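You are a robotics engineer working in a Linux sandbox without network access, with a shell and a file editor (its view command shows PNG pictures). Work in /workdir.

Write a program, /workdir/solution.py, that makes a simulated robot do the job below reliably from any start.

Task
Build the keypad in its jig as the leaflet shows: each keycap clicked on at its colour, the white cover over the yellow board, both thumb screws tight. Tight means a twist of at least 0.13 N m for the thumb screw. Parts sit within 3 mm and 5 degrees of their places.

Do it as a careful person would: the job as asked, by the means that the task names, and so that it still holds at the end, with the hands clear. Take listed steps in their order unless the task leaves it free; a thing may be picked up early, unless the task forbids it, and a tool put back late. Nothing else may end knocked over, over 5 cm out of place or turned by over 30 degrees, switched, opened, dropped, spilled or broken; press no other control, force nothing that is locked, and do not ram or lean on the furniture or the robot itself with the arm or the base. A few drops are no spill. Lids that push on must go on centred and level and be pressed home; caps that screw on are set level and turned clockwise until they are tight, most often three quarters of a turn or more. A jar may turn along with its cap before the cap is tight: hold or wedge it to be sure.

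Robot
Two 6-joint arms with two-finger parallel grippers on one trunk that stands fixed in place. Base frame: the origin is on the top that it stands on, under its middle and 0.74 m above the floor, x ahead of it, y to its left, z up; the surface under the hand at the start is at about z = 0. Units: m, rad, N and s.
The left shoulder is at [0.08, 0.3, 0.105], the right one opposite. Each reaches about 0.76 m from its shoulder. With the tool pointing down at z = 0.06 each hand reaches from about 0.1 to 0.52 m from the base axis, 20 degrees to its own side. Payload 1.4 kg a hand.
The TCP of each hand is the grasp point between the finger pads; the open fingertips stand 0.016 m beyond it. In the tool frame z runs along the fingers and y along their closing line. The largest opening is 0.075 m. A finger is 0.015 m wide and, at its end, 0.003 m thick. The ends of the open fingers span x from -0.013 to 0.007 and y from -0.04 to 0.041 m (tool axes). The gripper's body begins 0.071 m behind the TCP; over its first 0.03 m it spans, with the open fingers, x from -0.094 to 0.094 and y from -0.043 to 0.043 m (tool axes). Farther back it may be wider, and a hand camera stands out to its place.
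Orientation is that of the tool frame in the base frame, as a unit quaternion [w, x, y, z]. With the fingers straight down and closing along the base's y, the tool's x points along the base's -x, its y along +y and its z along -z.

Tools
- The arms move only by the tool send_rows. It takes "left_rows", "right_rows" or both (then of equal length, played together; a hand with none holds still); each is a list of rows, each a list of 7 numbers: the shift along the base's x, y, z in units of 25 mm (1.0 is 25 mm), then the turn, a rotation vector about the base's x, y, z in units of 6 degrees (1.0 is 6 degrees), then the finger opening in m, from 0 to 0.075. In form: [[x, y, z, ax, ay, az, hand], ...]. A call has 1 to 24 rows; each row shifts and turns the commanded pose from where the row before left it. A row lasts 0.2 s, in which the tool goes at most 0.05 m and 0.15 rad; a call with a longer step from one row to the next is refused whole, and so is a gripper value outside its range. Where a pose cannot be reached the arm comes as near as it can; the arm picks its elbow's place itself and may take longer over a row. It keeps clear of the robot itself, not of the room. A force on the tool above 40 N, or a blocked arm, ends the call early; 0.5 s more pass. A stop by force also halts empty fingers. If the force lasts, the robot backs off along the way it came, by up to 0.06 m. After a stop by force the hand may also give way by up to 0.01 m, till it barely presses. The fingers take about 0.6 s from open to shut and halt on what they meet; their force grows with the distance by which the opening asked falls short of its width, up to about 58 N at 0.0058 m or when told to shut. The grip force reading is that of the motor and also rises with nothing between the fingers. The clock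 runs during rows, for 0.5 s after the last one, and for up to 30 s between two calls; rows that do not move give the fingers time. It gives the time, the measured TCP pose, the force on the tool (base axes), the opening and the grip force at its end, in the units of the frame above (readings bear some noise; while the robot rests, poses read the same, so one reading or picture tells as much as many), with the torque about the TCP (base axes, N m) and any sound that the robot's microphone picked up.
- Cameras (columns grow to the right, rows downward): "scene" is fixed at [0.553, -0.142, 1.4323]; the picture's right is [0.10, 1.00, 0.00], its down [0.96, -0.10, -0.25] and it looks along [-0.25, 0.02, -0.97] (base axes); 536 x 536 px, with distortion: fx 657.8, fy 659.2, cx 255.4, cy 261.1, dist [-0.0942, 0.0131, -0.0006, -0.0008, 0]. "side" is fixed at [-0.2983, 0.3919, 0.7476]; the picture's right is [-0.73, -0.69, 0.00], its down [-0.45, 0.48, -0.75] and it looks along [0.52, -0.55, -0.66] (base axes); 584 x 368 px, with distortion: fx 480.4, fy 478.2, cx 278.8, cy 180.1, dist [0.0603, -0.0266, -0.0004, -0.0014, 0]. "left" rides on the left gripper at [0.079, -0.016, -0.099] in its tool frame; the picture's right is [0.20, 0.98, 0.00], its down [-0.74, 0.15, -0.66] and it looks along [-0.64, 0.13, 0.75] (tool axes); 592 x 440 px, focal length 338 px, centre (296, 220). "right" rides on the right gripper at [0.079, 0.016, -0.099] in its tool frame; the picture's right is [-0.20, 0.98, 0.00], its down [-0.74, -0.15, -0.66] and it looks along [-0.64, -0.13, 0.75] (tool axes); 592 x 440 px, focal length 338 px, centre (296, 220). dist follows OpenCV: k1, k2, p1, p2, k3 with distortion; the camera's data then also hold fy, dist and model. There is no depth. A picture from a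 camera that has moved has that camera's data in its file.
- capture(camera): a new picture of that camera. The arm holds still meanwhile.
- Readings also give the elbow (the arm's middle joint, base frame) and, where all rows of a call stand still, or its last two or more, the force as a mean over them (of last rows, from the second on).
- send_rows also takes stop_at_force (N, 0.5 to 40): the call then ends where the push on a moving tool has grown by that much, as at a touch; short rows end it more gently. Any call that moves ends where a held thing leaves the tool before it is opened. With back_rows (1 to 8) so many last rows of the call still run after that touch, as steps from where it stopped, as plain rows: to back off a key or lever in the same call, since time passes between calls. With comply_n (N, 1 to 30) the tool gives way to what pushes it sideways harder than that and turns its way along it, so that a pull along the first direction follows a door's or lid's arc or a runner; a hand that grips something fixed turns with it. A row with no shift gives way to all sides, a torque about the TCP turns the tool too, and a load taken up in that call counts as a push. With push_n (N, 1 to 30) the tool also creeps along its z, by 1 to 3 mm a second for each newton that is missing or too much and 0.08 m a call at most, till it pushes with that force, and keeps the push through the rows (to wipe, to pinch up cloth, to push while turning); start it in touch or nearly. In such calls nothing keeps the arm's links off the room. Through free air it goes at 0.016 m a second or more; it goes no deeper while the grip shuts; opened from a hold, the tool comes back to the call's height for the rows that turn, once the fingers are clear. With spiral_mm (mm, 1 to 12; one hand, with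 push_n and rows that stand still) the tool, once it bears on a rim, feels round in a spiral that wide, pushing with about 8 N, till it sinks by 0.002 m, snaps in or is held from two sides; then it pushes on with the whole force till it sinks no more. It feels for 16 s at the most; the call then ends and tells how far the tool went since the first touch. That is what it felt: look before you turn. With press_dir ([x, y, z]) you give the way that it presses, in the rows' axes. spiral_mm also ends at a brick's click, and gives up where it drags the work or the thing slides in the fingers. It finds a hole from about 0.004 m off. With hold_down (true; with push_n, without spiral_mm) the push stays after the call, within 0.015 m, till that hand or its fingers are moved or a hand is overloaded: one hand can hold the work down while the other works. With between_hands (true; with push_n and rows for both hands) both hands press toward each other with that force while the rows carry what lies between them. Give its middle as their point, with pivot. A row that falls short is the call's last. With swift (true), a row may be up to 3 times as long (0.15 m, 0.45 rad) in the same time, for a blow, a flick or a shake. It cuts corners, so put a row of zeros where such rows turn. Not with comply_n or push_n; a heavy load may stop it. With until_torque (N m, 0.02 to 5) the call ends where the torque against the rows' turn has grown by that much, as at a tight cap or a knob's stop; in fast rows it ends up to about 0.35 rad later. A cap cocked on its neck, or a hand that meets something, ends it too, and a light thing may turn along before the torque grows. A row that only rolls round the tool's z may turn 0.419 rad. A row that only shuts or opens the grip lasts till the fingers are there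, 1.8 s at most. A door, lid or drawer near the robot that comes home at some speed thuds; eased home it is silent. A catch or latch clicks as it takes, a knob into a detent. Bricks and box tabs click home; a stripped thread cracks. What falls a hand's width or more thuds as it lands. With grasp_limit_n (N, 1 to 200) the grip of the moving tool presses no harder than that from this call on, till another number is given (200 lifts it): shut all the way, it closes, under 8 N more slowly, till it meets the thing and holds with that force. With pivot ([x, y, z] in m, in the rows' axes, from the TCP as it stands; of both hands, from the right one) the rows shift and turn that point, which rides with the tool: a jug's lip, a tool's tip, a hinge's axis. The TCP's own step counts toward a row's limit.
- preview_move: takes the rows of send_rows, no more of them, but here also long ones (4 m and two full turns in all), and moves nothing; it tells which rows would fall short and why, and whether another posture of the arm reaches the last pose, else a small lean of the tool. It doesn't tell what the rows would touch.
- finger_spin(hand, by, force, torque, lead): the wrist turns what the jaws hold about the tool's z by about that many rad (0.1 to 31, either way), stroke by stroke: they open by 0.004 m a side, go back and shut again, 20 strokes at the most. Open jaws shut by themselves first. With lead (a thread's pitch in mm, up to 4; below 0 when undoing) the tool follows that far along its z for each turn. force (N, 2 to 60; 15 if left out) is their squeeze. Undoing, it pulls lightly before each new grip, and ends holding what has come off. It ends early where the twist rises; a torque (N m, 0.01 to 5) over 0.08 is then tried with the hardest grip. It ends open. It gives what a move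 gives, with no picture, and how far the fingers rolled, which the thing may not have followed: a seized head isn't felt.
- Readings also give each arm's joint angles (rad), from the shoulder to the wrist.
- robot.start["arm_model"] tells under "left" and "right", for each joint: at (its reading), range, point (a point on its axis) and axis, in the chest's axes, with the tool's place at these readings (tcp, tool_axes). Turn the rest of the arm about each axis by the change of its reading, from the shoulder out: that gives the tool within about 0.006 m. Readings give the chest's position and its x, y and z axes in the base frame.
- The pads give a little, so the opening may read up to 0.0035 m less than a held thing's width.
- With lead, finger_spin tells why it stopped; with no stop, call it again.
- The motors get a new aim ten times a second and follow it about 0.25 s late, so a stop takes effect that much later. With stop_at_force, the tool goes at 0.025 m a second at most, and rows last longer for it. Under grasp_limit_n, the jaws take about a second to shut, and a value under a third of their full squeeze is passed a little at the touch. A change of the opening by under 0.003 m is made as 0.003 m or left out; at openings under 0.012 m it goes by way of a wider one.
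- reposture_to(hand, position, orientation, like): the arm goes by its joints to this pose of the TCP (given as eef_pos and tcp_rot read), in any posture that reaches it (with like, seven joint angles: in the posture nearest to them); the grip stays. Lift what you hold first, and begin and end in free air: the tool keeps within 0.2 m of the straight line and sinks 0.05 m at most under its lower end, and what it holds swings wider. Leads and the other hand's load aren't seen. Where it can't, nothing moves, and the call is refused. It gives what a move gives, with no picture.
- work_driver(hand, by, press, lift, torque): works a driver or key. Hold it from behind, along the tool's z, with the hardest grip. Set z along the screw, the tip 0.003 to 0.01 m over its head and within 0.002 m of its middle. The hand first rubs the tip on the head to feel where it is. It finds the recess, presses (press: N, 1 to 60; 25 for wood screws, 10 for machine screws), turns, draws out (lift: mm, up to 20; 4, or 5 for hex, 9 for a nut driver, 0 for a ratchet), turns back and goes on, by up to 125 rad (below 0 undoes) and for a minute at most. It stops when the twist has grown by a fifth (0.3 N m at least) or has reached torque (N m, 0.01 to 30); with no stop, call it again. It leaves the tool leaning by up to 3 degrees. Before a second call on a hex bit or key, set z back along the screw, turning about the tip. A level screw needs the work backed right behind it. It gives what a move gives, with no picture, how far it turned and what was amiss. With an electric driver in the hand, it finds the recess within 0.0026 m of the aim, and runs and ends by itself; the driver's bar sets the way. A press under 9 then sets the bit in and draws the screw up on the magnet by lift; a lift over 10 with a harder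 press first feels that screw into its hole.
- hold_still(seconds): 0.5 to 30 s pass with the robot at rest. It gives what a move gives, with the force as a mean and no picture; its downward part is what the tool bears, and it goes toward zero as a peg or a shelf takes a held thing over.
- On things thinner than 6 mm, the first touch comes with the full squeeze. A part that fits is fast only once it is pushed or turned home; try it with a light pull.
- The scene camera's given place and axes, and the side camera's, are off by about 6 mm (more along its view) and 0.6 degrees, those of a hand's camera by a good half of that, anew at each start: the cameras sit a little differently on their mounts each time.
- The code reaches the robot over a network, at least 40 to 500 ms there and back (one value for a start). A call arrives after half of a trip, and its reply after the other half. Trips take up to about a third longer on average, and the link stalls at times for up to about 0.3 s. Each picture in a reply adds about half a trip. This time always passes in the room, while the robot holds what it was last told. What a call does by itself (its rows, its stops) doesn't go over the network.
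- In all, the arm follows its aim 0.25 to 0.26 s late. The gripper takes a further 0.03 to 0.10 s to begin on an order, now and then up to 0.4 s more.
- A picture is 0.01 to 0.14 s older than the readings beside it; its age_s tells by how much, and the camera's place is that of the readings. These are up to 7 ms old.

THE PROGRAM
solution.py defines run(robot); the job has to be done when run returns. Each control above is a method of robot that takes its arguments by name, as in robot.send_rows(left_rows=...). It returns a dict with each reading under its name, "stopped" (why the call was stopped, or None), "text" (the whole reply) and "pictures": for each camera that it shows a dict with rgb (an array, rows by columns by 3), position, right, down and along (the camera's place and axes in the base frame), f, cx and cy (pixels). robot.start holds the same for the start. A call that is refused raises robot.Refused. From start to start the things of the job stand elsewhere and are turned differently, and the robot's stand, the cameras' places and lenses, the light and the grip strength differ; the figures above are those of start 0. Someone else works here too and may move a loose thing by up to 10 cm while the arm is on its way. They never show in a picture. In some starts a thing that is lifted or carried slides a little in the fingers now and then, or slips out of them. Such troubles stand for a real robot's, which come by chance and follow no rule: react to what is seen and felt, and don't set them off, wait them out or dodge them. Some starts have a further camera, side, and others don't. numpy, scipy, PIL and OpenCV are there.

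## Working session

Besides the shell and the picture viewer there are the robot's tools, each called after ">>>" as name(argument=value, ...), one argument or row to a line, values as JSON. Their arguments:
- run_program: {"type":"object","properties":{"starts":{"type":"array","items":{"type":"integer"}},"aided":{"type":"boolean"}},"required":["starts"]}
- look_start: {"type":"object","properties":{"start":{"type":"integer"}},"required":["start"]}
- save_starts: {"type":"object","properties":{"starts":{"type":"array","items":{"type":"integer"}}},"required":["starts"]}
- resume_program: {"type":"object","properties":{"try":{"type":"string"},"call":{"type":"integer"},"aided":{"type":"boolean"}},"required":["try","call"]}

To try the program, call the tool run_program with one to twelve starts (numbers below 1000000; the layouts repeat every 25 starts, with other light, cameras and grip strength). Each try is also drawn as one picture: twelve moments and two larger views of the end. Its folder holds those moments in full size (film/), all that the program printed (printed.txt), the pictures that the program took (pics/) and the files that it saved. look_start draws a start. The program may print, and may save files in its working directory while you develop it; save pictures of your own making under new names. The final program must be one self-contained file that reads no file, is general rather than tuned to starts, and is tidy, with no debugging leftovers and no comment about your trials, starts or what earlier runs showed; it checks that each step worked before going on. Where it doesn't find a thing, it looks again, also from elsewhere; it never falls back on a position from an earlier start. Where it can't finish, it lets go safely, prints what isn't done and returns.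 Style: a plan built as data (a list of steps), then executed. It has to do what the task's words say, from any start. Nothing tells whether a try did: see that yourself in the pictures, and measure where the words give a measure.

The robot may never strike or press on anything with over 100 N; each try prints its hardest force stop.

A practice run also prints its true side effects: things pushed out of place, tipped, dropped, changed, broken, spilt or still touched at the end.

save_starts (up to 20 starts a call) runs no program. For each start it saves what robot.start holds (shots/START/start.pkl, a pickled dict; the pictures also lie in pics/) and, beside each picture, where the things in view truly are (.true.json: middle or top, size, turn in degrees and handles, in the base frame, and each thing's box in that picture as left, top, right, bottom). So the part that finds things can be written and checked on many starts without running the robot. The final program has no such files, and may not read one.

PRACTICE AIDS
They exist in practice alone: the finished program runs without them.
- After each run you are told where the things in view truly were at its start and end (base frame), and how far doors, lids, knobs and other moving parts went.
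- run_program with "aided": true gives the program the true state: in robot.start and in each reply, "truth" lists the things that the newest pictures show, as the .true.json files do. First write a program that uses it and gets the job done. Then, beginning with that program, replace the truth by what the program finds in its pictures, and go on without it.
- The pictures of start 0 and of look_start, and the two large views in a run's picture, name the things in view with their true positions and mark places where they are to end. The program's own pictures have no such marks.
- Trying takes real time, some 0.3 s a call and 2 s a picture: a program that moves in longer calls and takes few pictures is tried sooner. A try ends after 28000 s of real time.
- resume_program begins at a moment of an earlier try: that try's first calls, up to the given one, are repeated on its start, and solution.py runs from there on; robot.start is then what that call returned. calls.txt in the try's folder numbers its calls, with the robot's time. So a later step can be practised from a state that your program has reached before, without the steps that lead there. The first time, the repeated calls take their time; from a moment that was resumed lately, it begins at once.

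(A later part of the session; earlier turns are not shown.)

```bash
cd /workdir; cat src/74_planner.py src/40_kinematics.py
```

```text
# ---------------------------------------------------------------- planning

BULK = {n: Shape([(corners, "finger") for corners in solids], 25.0) for n, solids in LINK_SOLIDS.items()}
MAST = Shape([(corners, "finger") for corners in POLE], 99.0)
TIP = 0.016
EXTREMES = np.array([(-0.092, 0, -0.05, 1), (0.105, 0, -0.082, 1), (0, 0, TIP, 1)])  # The heel, the camera and the tips.
DETOUR = 2.5
LEANS = np.radians([0, 10, -10, 20, -20, 28, -28, 36, -36])
SLANTS = {50: 0.0, 57: 0.5, 90: 1.0, 140: 0.5, 147: 0.0}
SPINS = np.array([flat(0, 0, yaw) for yaw in np.radians(np.arange(0, 360, 15))])
SPOTS = np.mgrid[-0.2:0.5:0.03, -0.57:0.6:0.03].reshape(2, -1).T


@lru_cache(None)
def finger_points(millimetres):
    fingers = Shape(finger_solids(millimetres, heel=True), 10.0)
    return np.unique(np.vstack([fingers.corners, fingers.points]), axis=0)


def holds(kind):
    """The ways to hold a thing, as (cost, bite, the tool's pose in the thing's frame); it leans about its closing line."""
    for choice, bite in enumerate(kind.bites):
        for yaw, along, lean in product((0, np.pi)[:2 - kind.round], bite.places, LEANS):
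            tips = flat(along, 0, yaw, bite.tips + 0.005 * abs(np.sin(lean)))
            yield ((lean / 0.3) ** 2 + (along / 0.045) ** 2 + 6 * choice, bite,
                   tips @ pose(rotation=turn((0, -lean, 0)) @ DOWN) @ pose((0, 0, -TIP)))


def slanted_holds(kind, steepest=180):
    """The ways to hold a round thing that has toppled: the tool is at an angle to its axis."""
    for (slant, cost), side in product(SLANTS.items(), ENDS):
        if slant <= steepest:
            tips = pose(UP * kind.waist, turn((0, side * np.radians(slant), 0)) @ DOWN)
            yield cost, kind.bites[0], tips @ pose((0, 0, 0.0038 - TIP))


def guard_gap(side, frames, opening):
    """How far the hand is from where the robot stops it to keep clear of itself."""
    finger = FINGER_BALLS + (0, opening / 2, 0, 0)
    balls = np.vstack([finger, finger * (1, -1, 1, 1), HAND_BALLS * (1, SIDES[side], 1, 1)])
    points, gaps = apply(frames[6], balls[:, :3]), []
    for n, middle, half, rounding in GUARDED:
        beyond = abs((points if n is None else apply(inverse(frames[n]), points)) / MM - middle) - half
        gaps.append((norm(beyond.clip(0), axis=1) - rounding) * MM - balls[:, 3])
    return np.min(gaps)


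def above(kind, T):
    """The pose from which the tool goes down to pose T on such a thing, square to its closing line."""
    return shifted(T, (UP - T[:3, 1] * T[2, 1]) * max(0.025 if kind.round else 0.035, 0.048 + TIP - T[2, 3]))


def strain(joints):
    """The cost of being near the joints' limits or far round with the wrist."""
    return np.maximum(0, 1 - slack(joints) / 0.14) ** 2 * 3 + 0.05 * joints[..., 5] ** 2


class Room:
    """What one arm has to keep clear of while the other is parked."""

    def __init__(self, world, arm, other, walls):
        self.arm, self.walls = arm, ConvexHull(walls).equations
        self.things = [(thing, inverse(thing.T)) for thing in world.things if not thing.holder]
        self.robot = [(BULK[n], inverse(T)) for n, T in enumerate(other.frames(other.parked)) if n in BULK]

    def gaps(self, joints, opening, load=np.zeros((0, 3)), without=None):
        """How far the arm, with a load's points in its tool frame, is from itself, the table and each other obstacle."""
        frames = self.arm.frames(joints)
        fingers, body, load = (apply(frames[-1], points) for points in (finger_points(round(opening / MM)), BULK[6].points, load))
        whole = np.vstack([fingers, body, load] + [apply(frames[n], BULK[n].points) for n in (2, 3, 4)])
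        low = whole[whole[:, 2] < 0.1]

        def gap(shape, into, points):
            return shape.distance(apply(into, points)).min(initial=1.0)

        return np.array([
            guard_gap(self.arm.side, link_frames(self.arm.side, joints), opening) - 0.003,
            guard_gap(self.arm.side, frames, opening),
            min(3 * fingers[:, 2].min(), body[:, 2].min() - 0.004, load[:, 2].min(initial=1.0)),
            min(gap(BULK[n], inverse(frames[n]), load) for n in (0, 2)),
            -(whole[:, :2] @ self.walls[:, :2].T + self.walls[:, 2]).max(),
            MAST.distance(whole).min() - 0.005,
            min(gap(shape, into, whole[::2]) for shape, into in self.robot) - 0.03,
            *(gap(LEAFLET.shape, into, whole) - 0.008 if thing.kind is LEAFLET else gap(thing.kind.shape, into, low)
              for thing, into in self.things if thing is not without)])

    def poses(self, kind, T, hold):
        """The tool's poses in this hold on such a thing at T, with a first guess at the cost of each."""
        on_end = abs(T[..., 2, 2]).min() > 0.95
        poses = T[..., None, :, :] @ (SPINS[::1 if on_end else len(SPINS) // 2] if kind.round else SPINS[:1]) @ hold
        first = poses.reshape(-1, 4, 4)[0]
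        raised = poses + (pose(UP * norm(above(kind, first) - first)) - np.eye(4))
        guesses = np.maximum(*(strain(joints_for(self.arm.side, each)) for each in (poses, raised)))
        return poses, np.where((poses[..., 2, :] @ EXTREMES.T).min(-1) > -0.001, guesses, np.inf)

    def cost(self, thing, T, opening):
        """The cost of coming down to pose T on the thing; infinite where that can't be done."""
        poses = np.array([T, above(thing.kind, T)])
        joints = np.vstack([[self.arm.joints_at(each, 2) for each in poses], joints_for(self.arm.side, poses)])
        least_slack, least_gap = (0.02, -0.002) if thing.holder else (0.035, 0.001)  # No grip is quite as planned.
        if slack(joints).min() < least_slack or any(abs(joints[0] - refused).max() < 0.1 for refused in self.arm.refused):
            return np.inf
        gaps = np.minimum(*(self.gaps(each, opening, without=thing) for each in joints[:2]))
        crowding = np.maximum(0, 1 - gaps / 0.012) ** 2
        return strain(joints).max() + 3 * crowding.sum() if gaps.min() > least_gap else np.inf

    def stance(self, thing, T, hold, opening):
        """The best pose of the tool in this hold on the thing at T, as (cost, pose)."""
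        poses, guesses = self.poses(thing.kind, T, hold)
        best = np.inf, None
        for n in np.argsort(guesses):
            if guesses[n] > min(best[0] - 0.1, 5):
                break
            cost = self.cost(thing, poses[n], opening)
            best = (cost, poses[n]) if cost < best[0] else best
        return best

    def raised(self, joints, height):
        """The joints with the tool lifted to that height, and drawn in as far as that takes."""
        posture = posture_of(self.arm.side, link_frames(self.arm.side, joints)[-1])
        for inward in np.arange(0, 0.15, 0.005):
            lifted = joints_for(self.arm.side, pose_of(self.arm.side, posture + (0, -inward, max(0, height - posture[2]), 0, 0, 0)))
            if self.arm.slack(lifted) > 0.04:
                return lifted
        return joints

    def waypoints(self, start, goal):
        """Joint angles at random, more or less between start and goal, with the hand well up."""
        random = np.random.default_rng(0)
        first, last = (posture_of(self.arm.side, link_frames(self.arm.side, joints)[-1]) for joints in (start, goal))
        for _ in range(250):
            posture = first + (last - first) * random.uniform(-0.1, 1.1, 6) + random.normal(0, (0.15, 0, 0, 0.1, 0.05, 0.4))
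            posture[1:3] = random.uniform((0.15, 0.08), (0.42, 0.16))
            joints = joints_for(self.arm.side, pose_of(self.arm.side, posture))
            if self.arm.slack(joints) > 0.04:
                yield joints

    def route(self, start, goal, opening, load=np.zeros((0, 3)), without=None):
        """The joint angles to pass from start to goal, or None where there is no clear way."""
        ends = np.minimum(*(self.gaps(joints, opening, load, without) for joints in (start, goal)))
        least = np.minimum(0.012, ends - 0.001)

        def clear(*stops):
            counts = [int(distance(a, b) / 0.03) + 1 for a, b in zip(stops, stops[1:])]
            passed = np.vstack([np.linspace(b, a, count, endpoint=False) for a, b, count in zip(stops, stops[1:], counts)])
            return all((self.gaps(joints, opening, load, without) >= least).all()
                       for joints in np.random.default_rng(0).permutation(passed))

        if clear(start, goal):
            return [goal]
        for height in (0.08, 0.1, 0.125, 0.15):
            stops = [start, self.raised(start, height), self.raised(goal, height), goal]
            if clear(*stops):
                return stops[1:]
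        trees = [[[end]] + [[end, up] for up in [self.raised(end, 0.11)] if clear(end, up)] for end in (start, goal)]
        for joints in filter(lambda joints: clear(joints, joints), self.waypoints(start, goal)):
            links = [next((way + [joints] for way in sorted(tree, key=lambda way: distance(way[-1], joints))[:3]
                           if clear(way[-1], joints)), None) for tree in trees]
            if all(links):
                stops = links[0] + links[1][-2::-1]
                for n in range(len(stops) - 2, 0, -1):
                    if clear(stops[n - 1], stops[n + 1]):
                        del stops[n]
                return stops[1:]
            for tree, link in zip(trees, links):
                tree += [link] * bool(link)


def load_points(kind, grip):
    return apply(grip, kind.shape.points[::len(kind.shape.points) // (60 if kind.round else 400)])


@dataclass
class Grasp:
    """One arm's hold on a thing, and the pose of its tool for that at one place."""
    room: Room
    cost: float
    bite: Bite
    hold: np.ndarray
    T: np.ndarray = None


def grasps(ways, thing, T):
    """Those of the grasps in which the thing can be held at T, with the cost of that added; the best first."""
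    stances = ((way, *way.room.stance(thing, T, way.hold, min(way.bite.openings))) for way in ways)
    return sorted((replace(way, cost=way.cost + more, T=stance) for way, more, stance in stances if more < np.inf),
                  key=lambda grasp: grasp.cost)


def free_spots(world, thing, table, bare):
    """Level poses where the thing would lie clear of everything, with the cost of what is near."""
    kind = thing.kind
    others = [other for other in world.things if other is not thing and not other.holder]
    free = bare & (within(table, CELLS) > 0.03) & ~footprints(others)
    room = cv2.distanceTransform(np.uint8(free), cv2.DIST_L2, 5) * CELL
    spots = (np.array([flat(x, y) for x, y in SPOTS])[:, None] @ SPINS[:1 if kind.round else None]).reshape(-1, 4, 4)
    length = np.ptp(kind.shape.corners[:, 0]) - kind.width + 0.03 * (not kind.round)
    spines = (spots @ np.array([(along, 0, 0, 1) for along in np.linspace(-0.5, 0.5, 9) * length]).T)[:, :2]
    rows, columns = np.int32((spines - CELLS[0, 0, :, None]) / CELL).transpose(1, 0, 2)
    margin = room[rows.clip(0, room.shape[0] - 1), columns.clip(0, room.shape[1] - 1)].min(1) - kind.width / 2
    from_feet = np.min([norm(spots[:, :2, 3] - (x, y), axis=1) for x, y, _, _ in FEET], 0)
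    costs = 3 * np.maximum(0, 1 - margin / 0.04) ** 2 + 6 * np.maximum(0, 1 - from_feet / 0.22) ** 2
    rests = [rest.T @ flat(0, 0, yaw, RAISED) for rest in world.of(REST) * (kind is BOARD) for yaw in (0, np.pi)]
    return np.array([*rests, *spots[margin > 0.01]]), np.r_[np.zeros(len(rests)), costs[margin > 0.01]]


def relays(thing, takes, gives, spots, costs, tip=0):
    """Ways by a spot where one grasp ends and the next begins, as (cost, take, spot, grasp there).

    A round thing may be let go tipped by so many degrees; it then drops onto its nearest face."""
    def guess(found, places):
        return np.min([grasp.cost + grasp.room.poses(thing.kind, places, grasp.hold)[1].min(-1) for grasp in found], 0)

    takes, gives = ([grasp for n, grasp in enumerate(found) if sum(g.room is grasp.room for g in found[:n]) < 6]
                    for found in (takes, gives))
    ends = spots
    if tip:
        spots, costs = (spots[::3, None] @ SPINS).reshape(-1, 4, 4), costs[::3].repeat(len(SPINS))
        spots, ends = (spots @ thing.kind.tipped(np.radians(angle)) for angle in (tip, 90 * round(tip / 90)))
    guesses, options = costs + guess(takes, spots) + guess(gives, ends), []
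    for n in np.argsort(guesses)[:16]:
        if guesses[n] == np.inf or len(options) >= 3 and guesses[n] > min(option[0] for option in options) - 0.3:
            break
        puts, regrasps = grasps(takes, thing, spots[n]), grasps(gives, thing, ends[n])
        for put in puts[:2] * bool(regrasps):
            take = next(take for take in takes if take.hold is put.hold and take.room is put.room)
            options.append((DETOUR + costs[n] + put.cost + regrasps[0].cost, take, spots[n], put))
    return options


def plan_move(rooms, thing, goal, spots):
    """The next leg in bringing a thing to its goal, as (grasp that takes it, where it goes, grasp there), or None."""
    kind = thing.kind

    def ways(choice):
        return [Grasp(room, *way) for way in choice for room in rooms]

    def best(options):
        for _, take, place, put in sorted(options, key=lambda option: option[0])[:12]:
            arm = take.room.arm
            start = arm.joints if thing.holder else arm.joints_at(above(kind, take.T))
            if take.room.route(start, arm.joints_at(above(kind, put.T)), take.bite.width,
                               load_points(kind, inverse(take.hold)), thing):
                return take, place, put

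    def stages(toppled):
        """The tilts at which to set the thing down on the way, and the grasps that may take it on from there."""
        if not toppled or kind is not SCREW:
            yield 22 * toppled, grasps(ways(holds(kind)), thing, goal)
        if toppled:
            slanted = ways(slanted_holds(kind, 60))
            gives = grasps(slanted, thing, goal) if kind is SCREW else slanted
            yield from ((90, gives), (112, gives))

    if thing.holder:
        takes = [Grasp(room, 0.0, thing.bite, inverse(thing.grip)) for room in rooms if room.arm is thing.holder]
    else:
        takes = grasps(ways(slanted_holds(kind) if kind.round and not upright(thing.T) else holds(kind)), thing, thing.T)
    if not takes:
        return None
    toppled = takes[0].hold[2, 2] > -0.72
    options = [(put.cost, take, goal, put) for take in takes if not (thing.vague or thing.stray or toppled and kind is not SCREW)
               for put in grasps([take], thing, goal)]
    leg = best(option for option in options if option[0] < DETOUR + (2 if thing.holder else takes[0].cost))
    for tip, gives in () if leg else stages(toppled):
        options += relays(thing, takes, gives, *spots(), tip) if gives else []
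        leg = best(options)
        if leg:
            break
    return leg
# ---------------------------------------------------------------- arm kinematics

SIDES = dict(left=1, right=-1)
AXES = np.eye(3)[[2, 1, 1, 1, 0, 2]]
LINKS = np.array([(0.02, 0, 0), (0, 0, 0.264), (-0.06, 0, 0.245), (0, 0, 0.074), (0, 0, 0), (0.044, 0, 0.1663)])
LIMITS = np.array([(-2.58, 2.58), (-1.53, 2.05), (0.5, 3.05), (-1.535, 1.535), (-1.53, 1.53), (-2.059, 2.059)])
FOREARM, KINK = np.hypot(*LINKS[2, ::2]), np.arctan2(*LINKS[2, ::2])
DOWN = np.diag([-1.0, 1.0, -1.0])


def shoulder(side):
    return np.array([0.06, 0.3 * SIDES[side], 0.105])


def link_frames(side, joints, flaws=None):
    """The poses at the six joints and, last, of the tool; each can have a small flaw, in its own axes."""
    frames, T = [], pose(shoulder(side))
    for n, rotation in enumerate(turn(AXES * joints[:, None])):
        frames.append(T if flaws is None else T @ flaws[n])
        T = frames[-1] @ pose(rotation @ LINKS[n], rotation)
    return frames + [T if flaws is None else T @ flaws[6]]


def posture_of(side, T):
    """Tool poses as swing, radius of the wrist, height of the tool, pitch, sideways lean and roll."""
    x, y, _ = np.moveaxis(T[..., :3, 3] - T[..., :3, :3] @ LINKS[5] - shoulder(side), -1, 0)
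    T, radius = np.moveaxis(T, (-2, -1), (0, 1)), np.hypot(x, y)
    out, across = (x * T[0, :3] + y * T[1, :3]) / radius, (x * T[1, :3] - y * T[0, :3]) / radius
    return np.array([np.arctan2(y, x), radius, T[2, 3], np.arctan2(out[2], T[2, 2]) % (2 * np.pi),
                     -np.arcsin(np.clip(across[2], -1, 1)), np.arctan2(across[0], across[1])])


def pose_of(side, posture):
    swing, radius, height, pitch, lean, roll = posture
    rotation = Rotation.from_euler("ZYX", (swing, pitch, lean)).as_matrix() @ turn(UP * roll)
    x, y, _ = shoulder(side) + radius * np.array([np.cos(swing), np.sin(swing), 0]) + rotation @ LINKS[5]
    return pose((x, y, height), rotation)


def joints_for(side, T):
    """The joint angles that put the tool at T; where it is too far, the elbow is past its limit."""
    swing, radius, height, pitch, lean, roll = posture_of(side, T)
    r = radius - LINKS[0, 0] - LINKS[3, 2] * np.sin(pitch)
    z = height - T[..., 2, :3] @ LINKS[5] - shoulder(side)[2] - LINKS[3, 2] * np.cos(pitch)
    upper = LINKS[1, 2]
    bend = np.arccos(np.clip((r * r + z * z - upper ** 2 - FOREARM ** 2) / (2 * upper * FOREARM), -1, 1))
    lift = np.arctan2(r, z) - np.arctan2(FOREARM * np.sin(bend), upper + FOREARM * np.cos(bend))
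    return np.stack([swing, lift, bend - KINK, pitch - lift - bend + KINK, lean, roll], -1)


def distance(a, b):
    """About how far the hand goes between two sets of joint angles."""
    return abs(b - a) @ (0.45, 0.3, 0.3, 0.2, 0.2, 0.15)


def slack(joints):
    """How far the joints are from their nearest limit, in rad."""
    return np.minimum(joints - LIMITS[:, 0], LIMITS[:, 1] - joints).min(-1)
```

```bash
cd /workdir; cat src/50_parts.py; cat dev/run1.py dev/ed.py dev/trace.py dev/debug.py
```

```text
# ---------------------------------------------------------------- the parts, in mm, with +x toward the cable gland

KEY_COLOURS = ("red", "green", "blue", "orange", "black")
KEYS = [(colour, -74 + 32 * n, y) for n, colour in enumerate(KEY_COLOURS) for y in (-12.5, 12.5)]
ENDS = (-1, 1)


def guide(middle, length, face, top, across=False):
    """A chamfered block of the jig, whose inner face is that far from the jig's middle."""
    profile = [(0, 8), (0, top - 2), (2.6, top), (9.8, top), (9.8, 8)]
    corners = np.array([(middle + end * length / 2, face + np.sign(face) * u, z) for end in ENDS for u, z in profile])
    return corners[:, [1, 0, 2]] if across else corners


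def mark(x, y, diameter, z, sides=20):
    return lathe(x, y, (diameter, z), (diameter, z + 0.02), sides=sides), "hole"


def jig_solids():
    yield box(0, 0, 300, 99.6, 0, 8), "plate"
    yield guide(0, 49.8, -123, 17.6, across=True), "stop"
    for end in ENDS:
        yield guide(18 * end, 13.8, 123, 15.8, across=True), "guide"
        for side in ENDS:
            yield guide(95.2 * end, 29.8, 28.9 * side, 15.8), "guide"


def case_solids():
    yield box(0, 0, 244, 56, 0, 2.5, 4), "floor"
    for end in ENDS:
        yield box(0, 26.5 * end, 238, 3, 0, 12), "case"
        yield box(120.5 * end, 0, 3, 50, 0, 12), "case"
        yield box(116.5 * end, 0, 4.3, 47.6, 2, 17), "case"
        yield lathe(106 * end, 0, (12, 2), (12, 30.4)), "case"
        yield lathe(106 * end, 0, (12, 30.4), (12, 30.5)), "brass"
        yield mark(106 * end, 0, 5.2, 30.5, 12)
        for x in (-88, 0, 88):
            yield lathe(x, 14.5 * end, (8.8, 2), (8.8, 18), sides=16), "case"


def board_solids():
    yield box(0, 0, 190, 46, 0, 1.6), "yellow"
    yield box(76, 2.9, 8.8, 26, 1.6, 11.4), "mint"
    for end in ENDS:
        yield mark(88 * end, -14.1, 4.0, 1.6, 12)
    for colour, x, y in KEYS:
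        yield box(x, y, 21.2, 18, 1.6, 1.62, 1.5), colour
        yield box(x, y, 11.9, 11.9, 1.6, 5.35), "black"
        yield box(x, y, 11.9, 11.9, 5.35, 5.4), "steel"
        yield lathe(x, y, (4, 5.4), (4, 8.9), (2.5, 10.4), sides=8), "stem"


def cover_solids():
    yield box(0, 0, 244, 56, 0, 23, 4), "white"
    for end in ENDS:
        yield mark(106 * end, 0, 6.7, 23, 12)
    for colour, x, y in KEYS:
        yield mark(x, y, 16.7, 23)
    for colour, x, y in KEYS[::2]:
        yield box(x, 0, 21.8, 3, 23, 23.02), colour


def cap_solids(colour):
    yield lathe(0, 0, (15, 0), (15, 14.5), (14.2, 15.6), (12.5, 16), sides=28), colour
    yield lathe(0, 0, (5, -0.05), (5, 1), sides=16), colour + " shade"


def screw_solids():
    yield lathe(0, 0, (4.6, 0), (4.6, 10), sides=8), "metal"
    yield lathe(0, 0, (13, 10), (13, 14), sides=20), "metal"
    yield lathe(0, 0, (17.8, 14), (17.8, 22), (17, 26), sides=28), "metal"


def block_solids():
    yield box(0, 0, 90, 36, 0, 14), "guide"


def rest_solids():
    yield box(0, 0, 170, 50, 0, 4), "case"
    for end in ENDS:
        yield box(62 * end, 0, 14, 54, 0, 13), "case"


def leaflet_solids():
    yield np.vstack([box(0, 0, 420, 193, 0, 1), box(0, 0, 420, 1, 264, 265)]), "paper"


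def finger_solids(width, heel=False):
    sections = [(5, -5.2, 0.3, 3.25, 16.2), (6, -26, 0.4, 6.9, -10), (6, -62, 4, 25.6, -55), (6, -90, 4, 33, -66)]
    if heel:
        sections[2:3] = (6, -50, 2, 16, -32), (6, -92, 4, 25, -50)
    for side in ENDS:
        rings = [[(x, side * (width / 2 + y), z) for x, y in ((near, gap), (near, back), (far, gap), (far, gap + 1.5))]
                 for near, far, gap, back, z in sections]
        for ring, following in zip(rings, rings[1:]):
            yield np.array(ring + following), "finger"


@dataclass
class Bite:
    """Where the fingers close on a thing: its width there, their tips' height, their openings and places along it."""
    width: float
    tips: float
    openings: tuple
    places: tuple = (0.0,)


@dataclass(eq=False)
class Kind:
    """A sort of thing, the height at which it shows, and its bites, the best first."""
    name: str
    shape: Shape
    level: float = 0.008
    bites: tuple = ()
    waist: float = 0.0  # The height of the middle of a round thing's barrel.

    @property
    def width(self):
        return self.bites[0].width

    @property
    def round(self):
        return self.waist > 0

    def tipped(self, angle):
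        """The pose of a round thing that leans so far toward +x and touches the table, its waist over the origin."""
        T = pose(rotation=turn((0, angle, 0))) @ pose(-UP * self.waist)
        return shifted(T, -UP * apply(T, self.shape.corners)[:, 2].min())


JIG = Kind("jig", Shape(jig_solids()))
LEAFLET = Kind("leaflet", Shape(leaflet_solids(), 6.0))
BLOCK = Kind("screw block", Shape(block_solids()))
REST = Kind("board rest", Shape(rest_solids()))
ALONG = (0.0, 0.03, -0.03, 0.055, -0.055)
CASE = Kind("case", Shape(case_solids()), 0.008,  # By its walls, or by its middle posts.
            (Bite(0.056, 0.004, (0.072, 0.065), ALONG), Bite(0.0378, 0.0135, (0.047,))))
BOARD = Kind("board", Shape(board_solids()), 0.017,  # By its edges, or by a pair of switches.
             (Bite(0.046, -0.003, (0.062, 0.055), ALONG), Bite(0.0369, 0.003, (0.043,), (-0.01, 0.022))))
COVER = Kind("cover", Shape(cover_solids()), 0.025, [Bite(0.056, tips, (0.072, 0.065), ALONG) for tips in (0.008, 0.017)])
SCREW = Kind("thumb screw", Shape(screw_solids(), 1.0), 0.025, [Bite(0.018, 0.015, (0.034, 0.027))], 0.018)
CAPS = {colour: Kind(colour + " keycap", Shape(cap_solids(colour), 1.0), 0.008, [Bite(0.015, 0.007, (0.031, 0.024))], 0.008)
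        for colour in KEY_COLOURS}
RAISED = 0.013  # How high the board lies on its rest.

# The robot's own bulk. The solids of an arm are listed by the joint in whose frame they are fixed.
FEET = [(0.06, -0.3, 0.085, 0.21), (0.06, 0.3, 0.085, 0.21), (0.0, 0.0, 0.1, 0.1)]
POLE = [lathe(0, 0, (96, 0), (96, 36)), lathe(0, 0, (66, 36), (66, 118))] + [
    np.vstack([lathe(25 - 0.29 * z, 0, (36, z), sides=8) for z in (low, low + 70)]) for low in range(110, 750, 70)]
LINK_SOLIDS = {0: [box(0, 0, 76, 204, -105, -99), box(0, 0, 50, 194, -99, -44), lathe(0, 0, (72, -105), (72, 32), sides=8)],
               2: [box(0, 0, 56, 60, -294, -40, 12), box(0, 0, 76, 84, -40, 40, 12)],
               3: [box(60, 0, 76, 84, -283, -205, 12), box(0, 0, 60, 84, -275, -205, 12), box(0, 0, 54, 64, -205, 32, 12)],
               4: [box(-31, 0, 122, 62, -30, 30, 8), box(0, 0, 60, 70, -74, -30, 8)],
               6: [lathe(-44, 0, (64, -136), (64, -95), sides=8), box(-40, 0, 100, 140, -95, -60),
                   box(35, 0, 60, 20, -112, -90), box(83, 0, 44, 74, -118, -82)]}

# The robot stops its hand short of itself. The hand counts as balls (x, y, z, radius), and the rest as blocks
# (middle, half sizes, rounding), by the joint in whose frame they are fixed; the last two stand on the table.
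FINGER_BALLS = np.array([(5, 3, 2, 14.5), (-19.5, 15, 7, 4), (4, 11, -29, 17), (-29, 6, -29, 22), (-87, 19, -62, 20),
                         (-1, 18, -57, 21), (-47, -4, -62, 42.5)]) * MM
HAND_BALLS = np.array([(-13, 30, -88, 24), (-13, -30, -88, 24), (-66, 10, -86, 42.5), (-66, -10, -86, 42.5),
                       (90, -30, -110, 14.5), (89, -17, -115, 23)]) * MM
GUARDED = [(0, (0, 0, -81), (12.5, 83.5, 24), 16), (1, (-27, 0, -18), (13, 38.5, 25), 17),
           (2, (0, 0, -161), (0, 0, 121), 27), (2, (0, 0, -242), (0, 0, 24), 36),
           (None, (0, 0, 8), (0, 0, 23), 43.5), (None, (0, 0, 60), (0, 0, 25), 22)]
def run(robot):
    import traceback,resource
    RES=None
    SKIP=()
    job,first=load_ck(robot,*RES) if RES else (Job(Spy(robot)),0)
    DBG['job']=job
    for n,(name,skill,args) in list(enumerate(PLAN))[first:]:
        if any(s in name for s in SKIP): continue
        t0=_time.process_time(); log('STEP',name); DBG['quiet']=n<3; done=False
        try:
            done=job.carry_out(getattr(Job,skill.__name__),args)
            if not done: log('GIVE UP'); job.give_up()
        except Exception as e: log(traceback.format_exc()); print('EXC',repr(e))
        if not done: print('FAILED',name); break
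        with open(f'ck{DBG["calls"]:04d}.pkl','wb') as f: _P(f).dump((job,n+1))
        log('CK',f'cpu {_time.process_time()-t0:.0f} clock {DBG.get("clock")}')
    print('calls',DBG['calls'],'cpu',int(_time.process_time()),'MB',resource.getrusage(0).ru_maxrss//1000)
_rec=Job.recover
def _r(self):
    import sys; log('TROUBLE',sys.exc_info()[1]); DBG['quiet']=False; return _rec(self)
Job.recover=_r
def sub(f,a,b,n=1):
    f=f if '/' in f else __import__('glob').glob(f'/workdir/src/{f}*')[0]
    s=open(f).read(); assert s.count(a)>=1,(f,a); assert n==0 or s.count(a)==n,(f,a,s.count(a)); open(f,'w').write(s.replace(a,b))
def between(f,a,b,new):
    f=f if '/' in f else __import__('glob').glob(f'/workdir/src/{f}*')[0]
    s=open(f).read(); i=s.index(a); j=s.index(b,i) if b else len(s); open(f,'w').write(s[:i]+new+s[j:])
# ---- dev only: tracing of the job
def log(*a):
    with open('log.txt','a') as f: print(f'{DBG["calls"]:4d}',*a,file=f)
def _spy_get(s,k):
    def f(**kw):
        if DBG['calls']>DBG.get('cap',1200): raise RuntimeError('call cap')
        try: o=getattr(s.r,k)(**kw)
        except s.Refused as e: DBG['calls']+=1; log('   REFUSED',k,e); raise
        DBG['calls']+=1; s.last=o
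        if k=='capture': s.truth=o.get('truth')
        if k=='preview_move':
            if 'every row' not in o['text']: log('   preview',o['text'][:300].replace('\n',' / '))
        elif k!='capture':
            DBG['clock']=o['clock']
            extra={x:o[x] for x in o if not x.startswith(('left_','right_','chest','left joints','right joints')) and x not in('clock','text','truth','pictures','stops so far') and not x.startswith('stopped in') and o[x] is not None}
            if extra: log('   call',k,extra)
        return o
    return f
Spy.__getattr__=_spy_get
def _wrapm(cls,name,before=None,after=None):
    f=getattr(cls,name)
    def g(self,*a,**k):
        if before: before(self,*a,**k)
        r=f(self,*a,**k)
        if after: after(self,r,*a,**k)
        return r
    g.__name__=name; setattr(cls,name,g)
SC=[]
def _oa(self,r,view,thing,*a,**k):
    if r.sought: SC.append(f'{thing.kind.name[:5]}{"*" if thing.holder else ""} {r.score:.2f}')
_wrapm(World,'observe',None,_oa); _wrapm(World,'observe_held',None,_oa)
def _true(job,thing):
    tr=job.robot.truth
    if not tr: return
    tr=tr['things'] if isinstance(tr,dict) else tr
    key={'case':'keypad case','board':'keypad board','cover':'keypad cover'}.get(thing.kind.name,thing.kind.name)
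    c=[t for t in tr if key in t['name']]
    if not c: return
    t=min(c,key=lambda t:norm(np.array(t['centre'])-thing.place[:3,3]))
    y=np.radians(t['yaw']); y=y if thing.kind.round or abs(wrap(y-heading(thing.place)))<1.6 else y+np.pi
    T=flat(*t['centre'][:2],y,t['centre'][2]-t['size'][2]/2)
    return (T@flat(-0.0065,0) if thing.kind is CASE else T),t['tilt']
def _off(job):
    t=DBG.get('thing'); s=DBG.get('site'); P=job.place(s)
    return six(difference(t.place,P@flat(0,0,heading(t.place)-heading(P) if t.kind.round else 0)))
def _la(self,r,arm,*a,**k):
    t=DBG.get('thing'); s=DBG.get('site'); x=''
    if t is not None and s is not None:
        x='off '+_off(self)
        if s.base is not JIG and self.world.of(s.base):
            a,b=_true(self,t),_true(self,self.world.of(s.base)[0])
            if a and b: x+=f' TRUE {(a[0][:3,3]-(b[0]@s.at)[:3,3])*1e3} tilt {a[1]},{b[1]}'
    elif t is not None:
        a=_true(self,t); x=fmt(t.place)+(f' TRUE {fmt(a[0])} {a[1]}' if a else '')
    log('   look',' '.join(SC),x); SC.clear()
_wrapm(Job,'look',lambda s,*a,**k:SC.clear(),_la)
def _pb(self,thing,grasp):
    DBG['thing']=thing; DBG['site']=None
    log(' pick',thing.kind.name,fmt(thing.T),grasp.room.arm.side,f'bite {grasp.bite.width} cost {grasp.cost:.1f} lean {np.degrees(np.arcsin(grasp.T[2,0])):.0f}')
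def _pa(self,r,thing,grasp): log('   grip',six(difference(thing.grip,inverse(inverse(thing.T)@grasp.T))),thing.holder.width)
_wrapm(Job,'pick',_pb,_pa)
def _qb(self,thing,site,grasp):
    DBG['thing']=thing; DBG['site']=site; log(' put',thing.kind.name,fmt(self.place(site)),site.ledge,f'cost {grasp.cost:.1f} tool x {grasp.T[:3,0].round(2).tolist()}')
_wrapm(Job,'put',_qb)
_wrapm(Job,'seated',lambda s,t,site: log('   contact',_off(s),t.holder.force),lambda s,r,t,site: log('   SEATED' if r else '   MISSED',t.kind.name,site.ledge))
_wrapm(Arm,'lower',None,lambda s,r,a,b,*x: r or log('   lowered',six(difference(s.T,b)),s.force))
def _tb(self,kind,site):
    DBG['site']=site; DBG['thing']=min(self.world.of(kind),key=lambda t:norm(t.T[:3,3]-self.place(site)[:3,3]))
_wrapm(Job,'tighten',_tb)
_wrapm(Arm,'spin',lambda s,a: log('   spin from',(s.T[:3,3]-DBG['thing'].T[:3,3])*1e3,f'{s.side} by {a:.2f} q6 {s.joints[5]:.2f}'),lambda s,r,a: log('   spin to',(s.T[:3,3]-DBG['thing'].T[:3,3])*1e3,s.width,f'q6 {s.joints[5]:.2f}'))
_wrapm(Job,'take_stock',lambda s,*v:DBG.update(known=list(s.world.things)),lambda s,r,*v: log('STOCK missing',[k.name for k in s.missing()],*[f'| {t.kind.name} {fmt(t.T)}'+' STRAY'*t.stray for t in s.world.things if t not in DBG['known']]))
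_wrapm(Job,'seek',lambda s,*a,**k: DBG.update(quiet=True),lambda s,*a,**k: DBG.update(quiet=False))
_id=identify
def identify(world,views,thing):
    q=DBG.get('quiet'); DBG['quiet']=True; r=_id(world,views,thing); DBG['quiet']=False
    for v in views: world.observe(v,thing,np.inf)
    DBG['quiet']=q; a=DBG.get('job') and _true(DBG['job'],thing)
    log('   IDENTIFY',thing.kind.name,f'{r:.2f} mid',thing.middle*1e3,'axis',thing.T[:3,2].round(2).tolist(),a and f'TRUE {fmt(a[0])} {a[1]}'); return r
_wrapm(World,'forget',lambda s,t: DBG.get('quiet') or log('   forget',t.kind.name))
_wrapm(Room,'route',None,lambda s,r,*a,**k: (r is None or len(r)>3) and log('   route',r and len(r)))
_ge=gland_evidence
def gland_evidence(*a):
    r=_ge(*a); log('   gland',round(r,3)); return r
_wrapm(Arm,'grip',None,lambda s,r,o: o==0 and log('   shut',s.width))
# ---- dev only
import pickle as _pk, time as _time, os as _os
np.set_printoptions(precision=1,suppress=True,linewidth=200)
DBG=dict(n=0,calls=0)
def fmt(T): return f'[{T[0,3]*1e3:.1f} {T[1,3]*1e3:.1f} {T[2,3]*1e3:.1f} yaw {np.degrees(heading(T)):.1f} tilt {np.degrees(tilt(T)):.1f}]'
def six(d): return f'{d[:3]*1e3}{np.degrees(d[3:])}'
def dbg_draw(view,shape,T,others,label):
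    if not hasattr(view,'dbg'):
        view.dbg=cv2.resize((255*(view.rgb/255)**0.8).astype(np.uint8)[:,:,::-1],None,fx=2,fy=2,interpolation=cv2.INTER_CUBIC); view.lines=0
    o=Outline(view,shape,T,others,most=1500)
    if len(o.points):
        at,n,off,al=o.search(T,2)
        for p,f,a in zip(at,off,al):
            q=(p+0.5)*2-0.5; cv2.circle(view.dbg,(int(q[0]*16),int(q[1]*16)),14,(0,255,0) if a>0 and abs(f)<1 else (255,0,255),-1,cv2.LINE_AA,4)
    view.lines+=1; cv2.putText(view.dbg,label,(5,26*view.lines),0,0.8,(0,0,255),2)
    _os.makedirs('dbg',exist_ok=True); cv2.imwrite(f'dbg/{getattr(view,"n",0):03d}.jpg',view.dbg)
_match=World.match
def _m(self,view,thing,T,cov):
    f=_match(self,view,thing,T,cov)
    if not DBG.get('quiet'): dbg_draw(view,thing.kind.shape,f.T,self.scene(view,thing),f'{getattr(view,"n",0)} {thing.kind.name} {f.score:.2f} {f.count}')
    return f
World.match=_m
for _c in (Arm,FixedCamera):
    def _wrap(f):
        def g(self):
            v=f(self); v.n=DBG['calls']; return v
        return g
    _c.capture=_wrap(_c.capture)
class Spy:
    def __init__(s,r): s.r=r; s.start=r.start; s.Refused=r.Refused; s.truth=r.start.get('truth')
    def __getattr__(s,k):
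        def f(**kw):
            o=getattr(s.r,k)(**kw); DBG['calls']+=1; s.truth=o.get('truth',s.truth); s.last=o
            if k!='capture':
                extra={x:o[x] for x in o if not x.startswith(('left_','right_','chest','left joints','right joints')) and x not in('clock','text','truth','pictures','stops so far') and not x.startswith('stopped in') and o[x] is not None}
                if extra: print('   call',DBG['calls'],k,extra)
            return o
        return f
import io as _io
class _P(_pk.Pickler):
    def persistent_id(s,o):
        if isinstance(o,Spy): return 'robot'
        if isinstance(o,Kind): return 'K:'+o.name
        if isinstance(o,type) and globals().get(o.__name__) is o and o.__module__==__name__: return 'C:'+o.__name__
class _U(_pk.Unpickler):
    def persistent_load(s,p):
        if p=='robot': return s.robot
        if p[:2]=='C:': return globals()[p[2:]]
        return {k.name:k for k in list(globals().values())+list(CAPS.values()) if isinstance(k,Kind)}[p[2:]]
def save_ck(obj):
    with open(f'ck{DBG["calls"]:04d}.pkl','wb') as f: _P(f).dump(obj)
    print('CK',DBG['calls'])
def load_ck(robot,run,call):
    import glob
    u=_U(open(glob.glob(f'/workdir/runs/{run}*/ck{call:04d}.pkl')[0],'rb')); u.robot=Spy(robot); DBG['calls']=call
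    return u.load()
REC=[]
_play=Arm.play
def _p(self,poses,still=1,**o):
    q0,a0=self.joints,self.aim; r=_play(self,poses,still,**o)
    REC.append(dict(side=self.side,q0=q0,a0=a0,q=self.joints,aim=self.aim,F=self.force,M=np.array(self.reply[self.side+'_wrist_torque']),o=o,n=len(poses),call=DBG['calls'],want=getattr(self,'_want',None))); self._want=None
    with open('rec.pkl','wb') as f: _pk.dump(REC,f)
    return r
Arm.play=_p
_cmd=Arm.line
def _c2(self,a,j,*r,**k): self._want=j; return _cmd(self,a,j,*r,**k)
Arm.line=_c2
```

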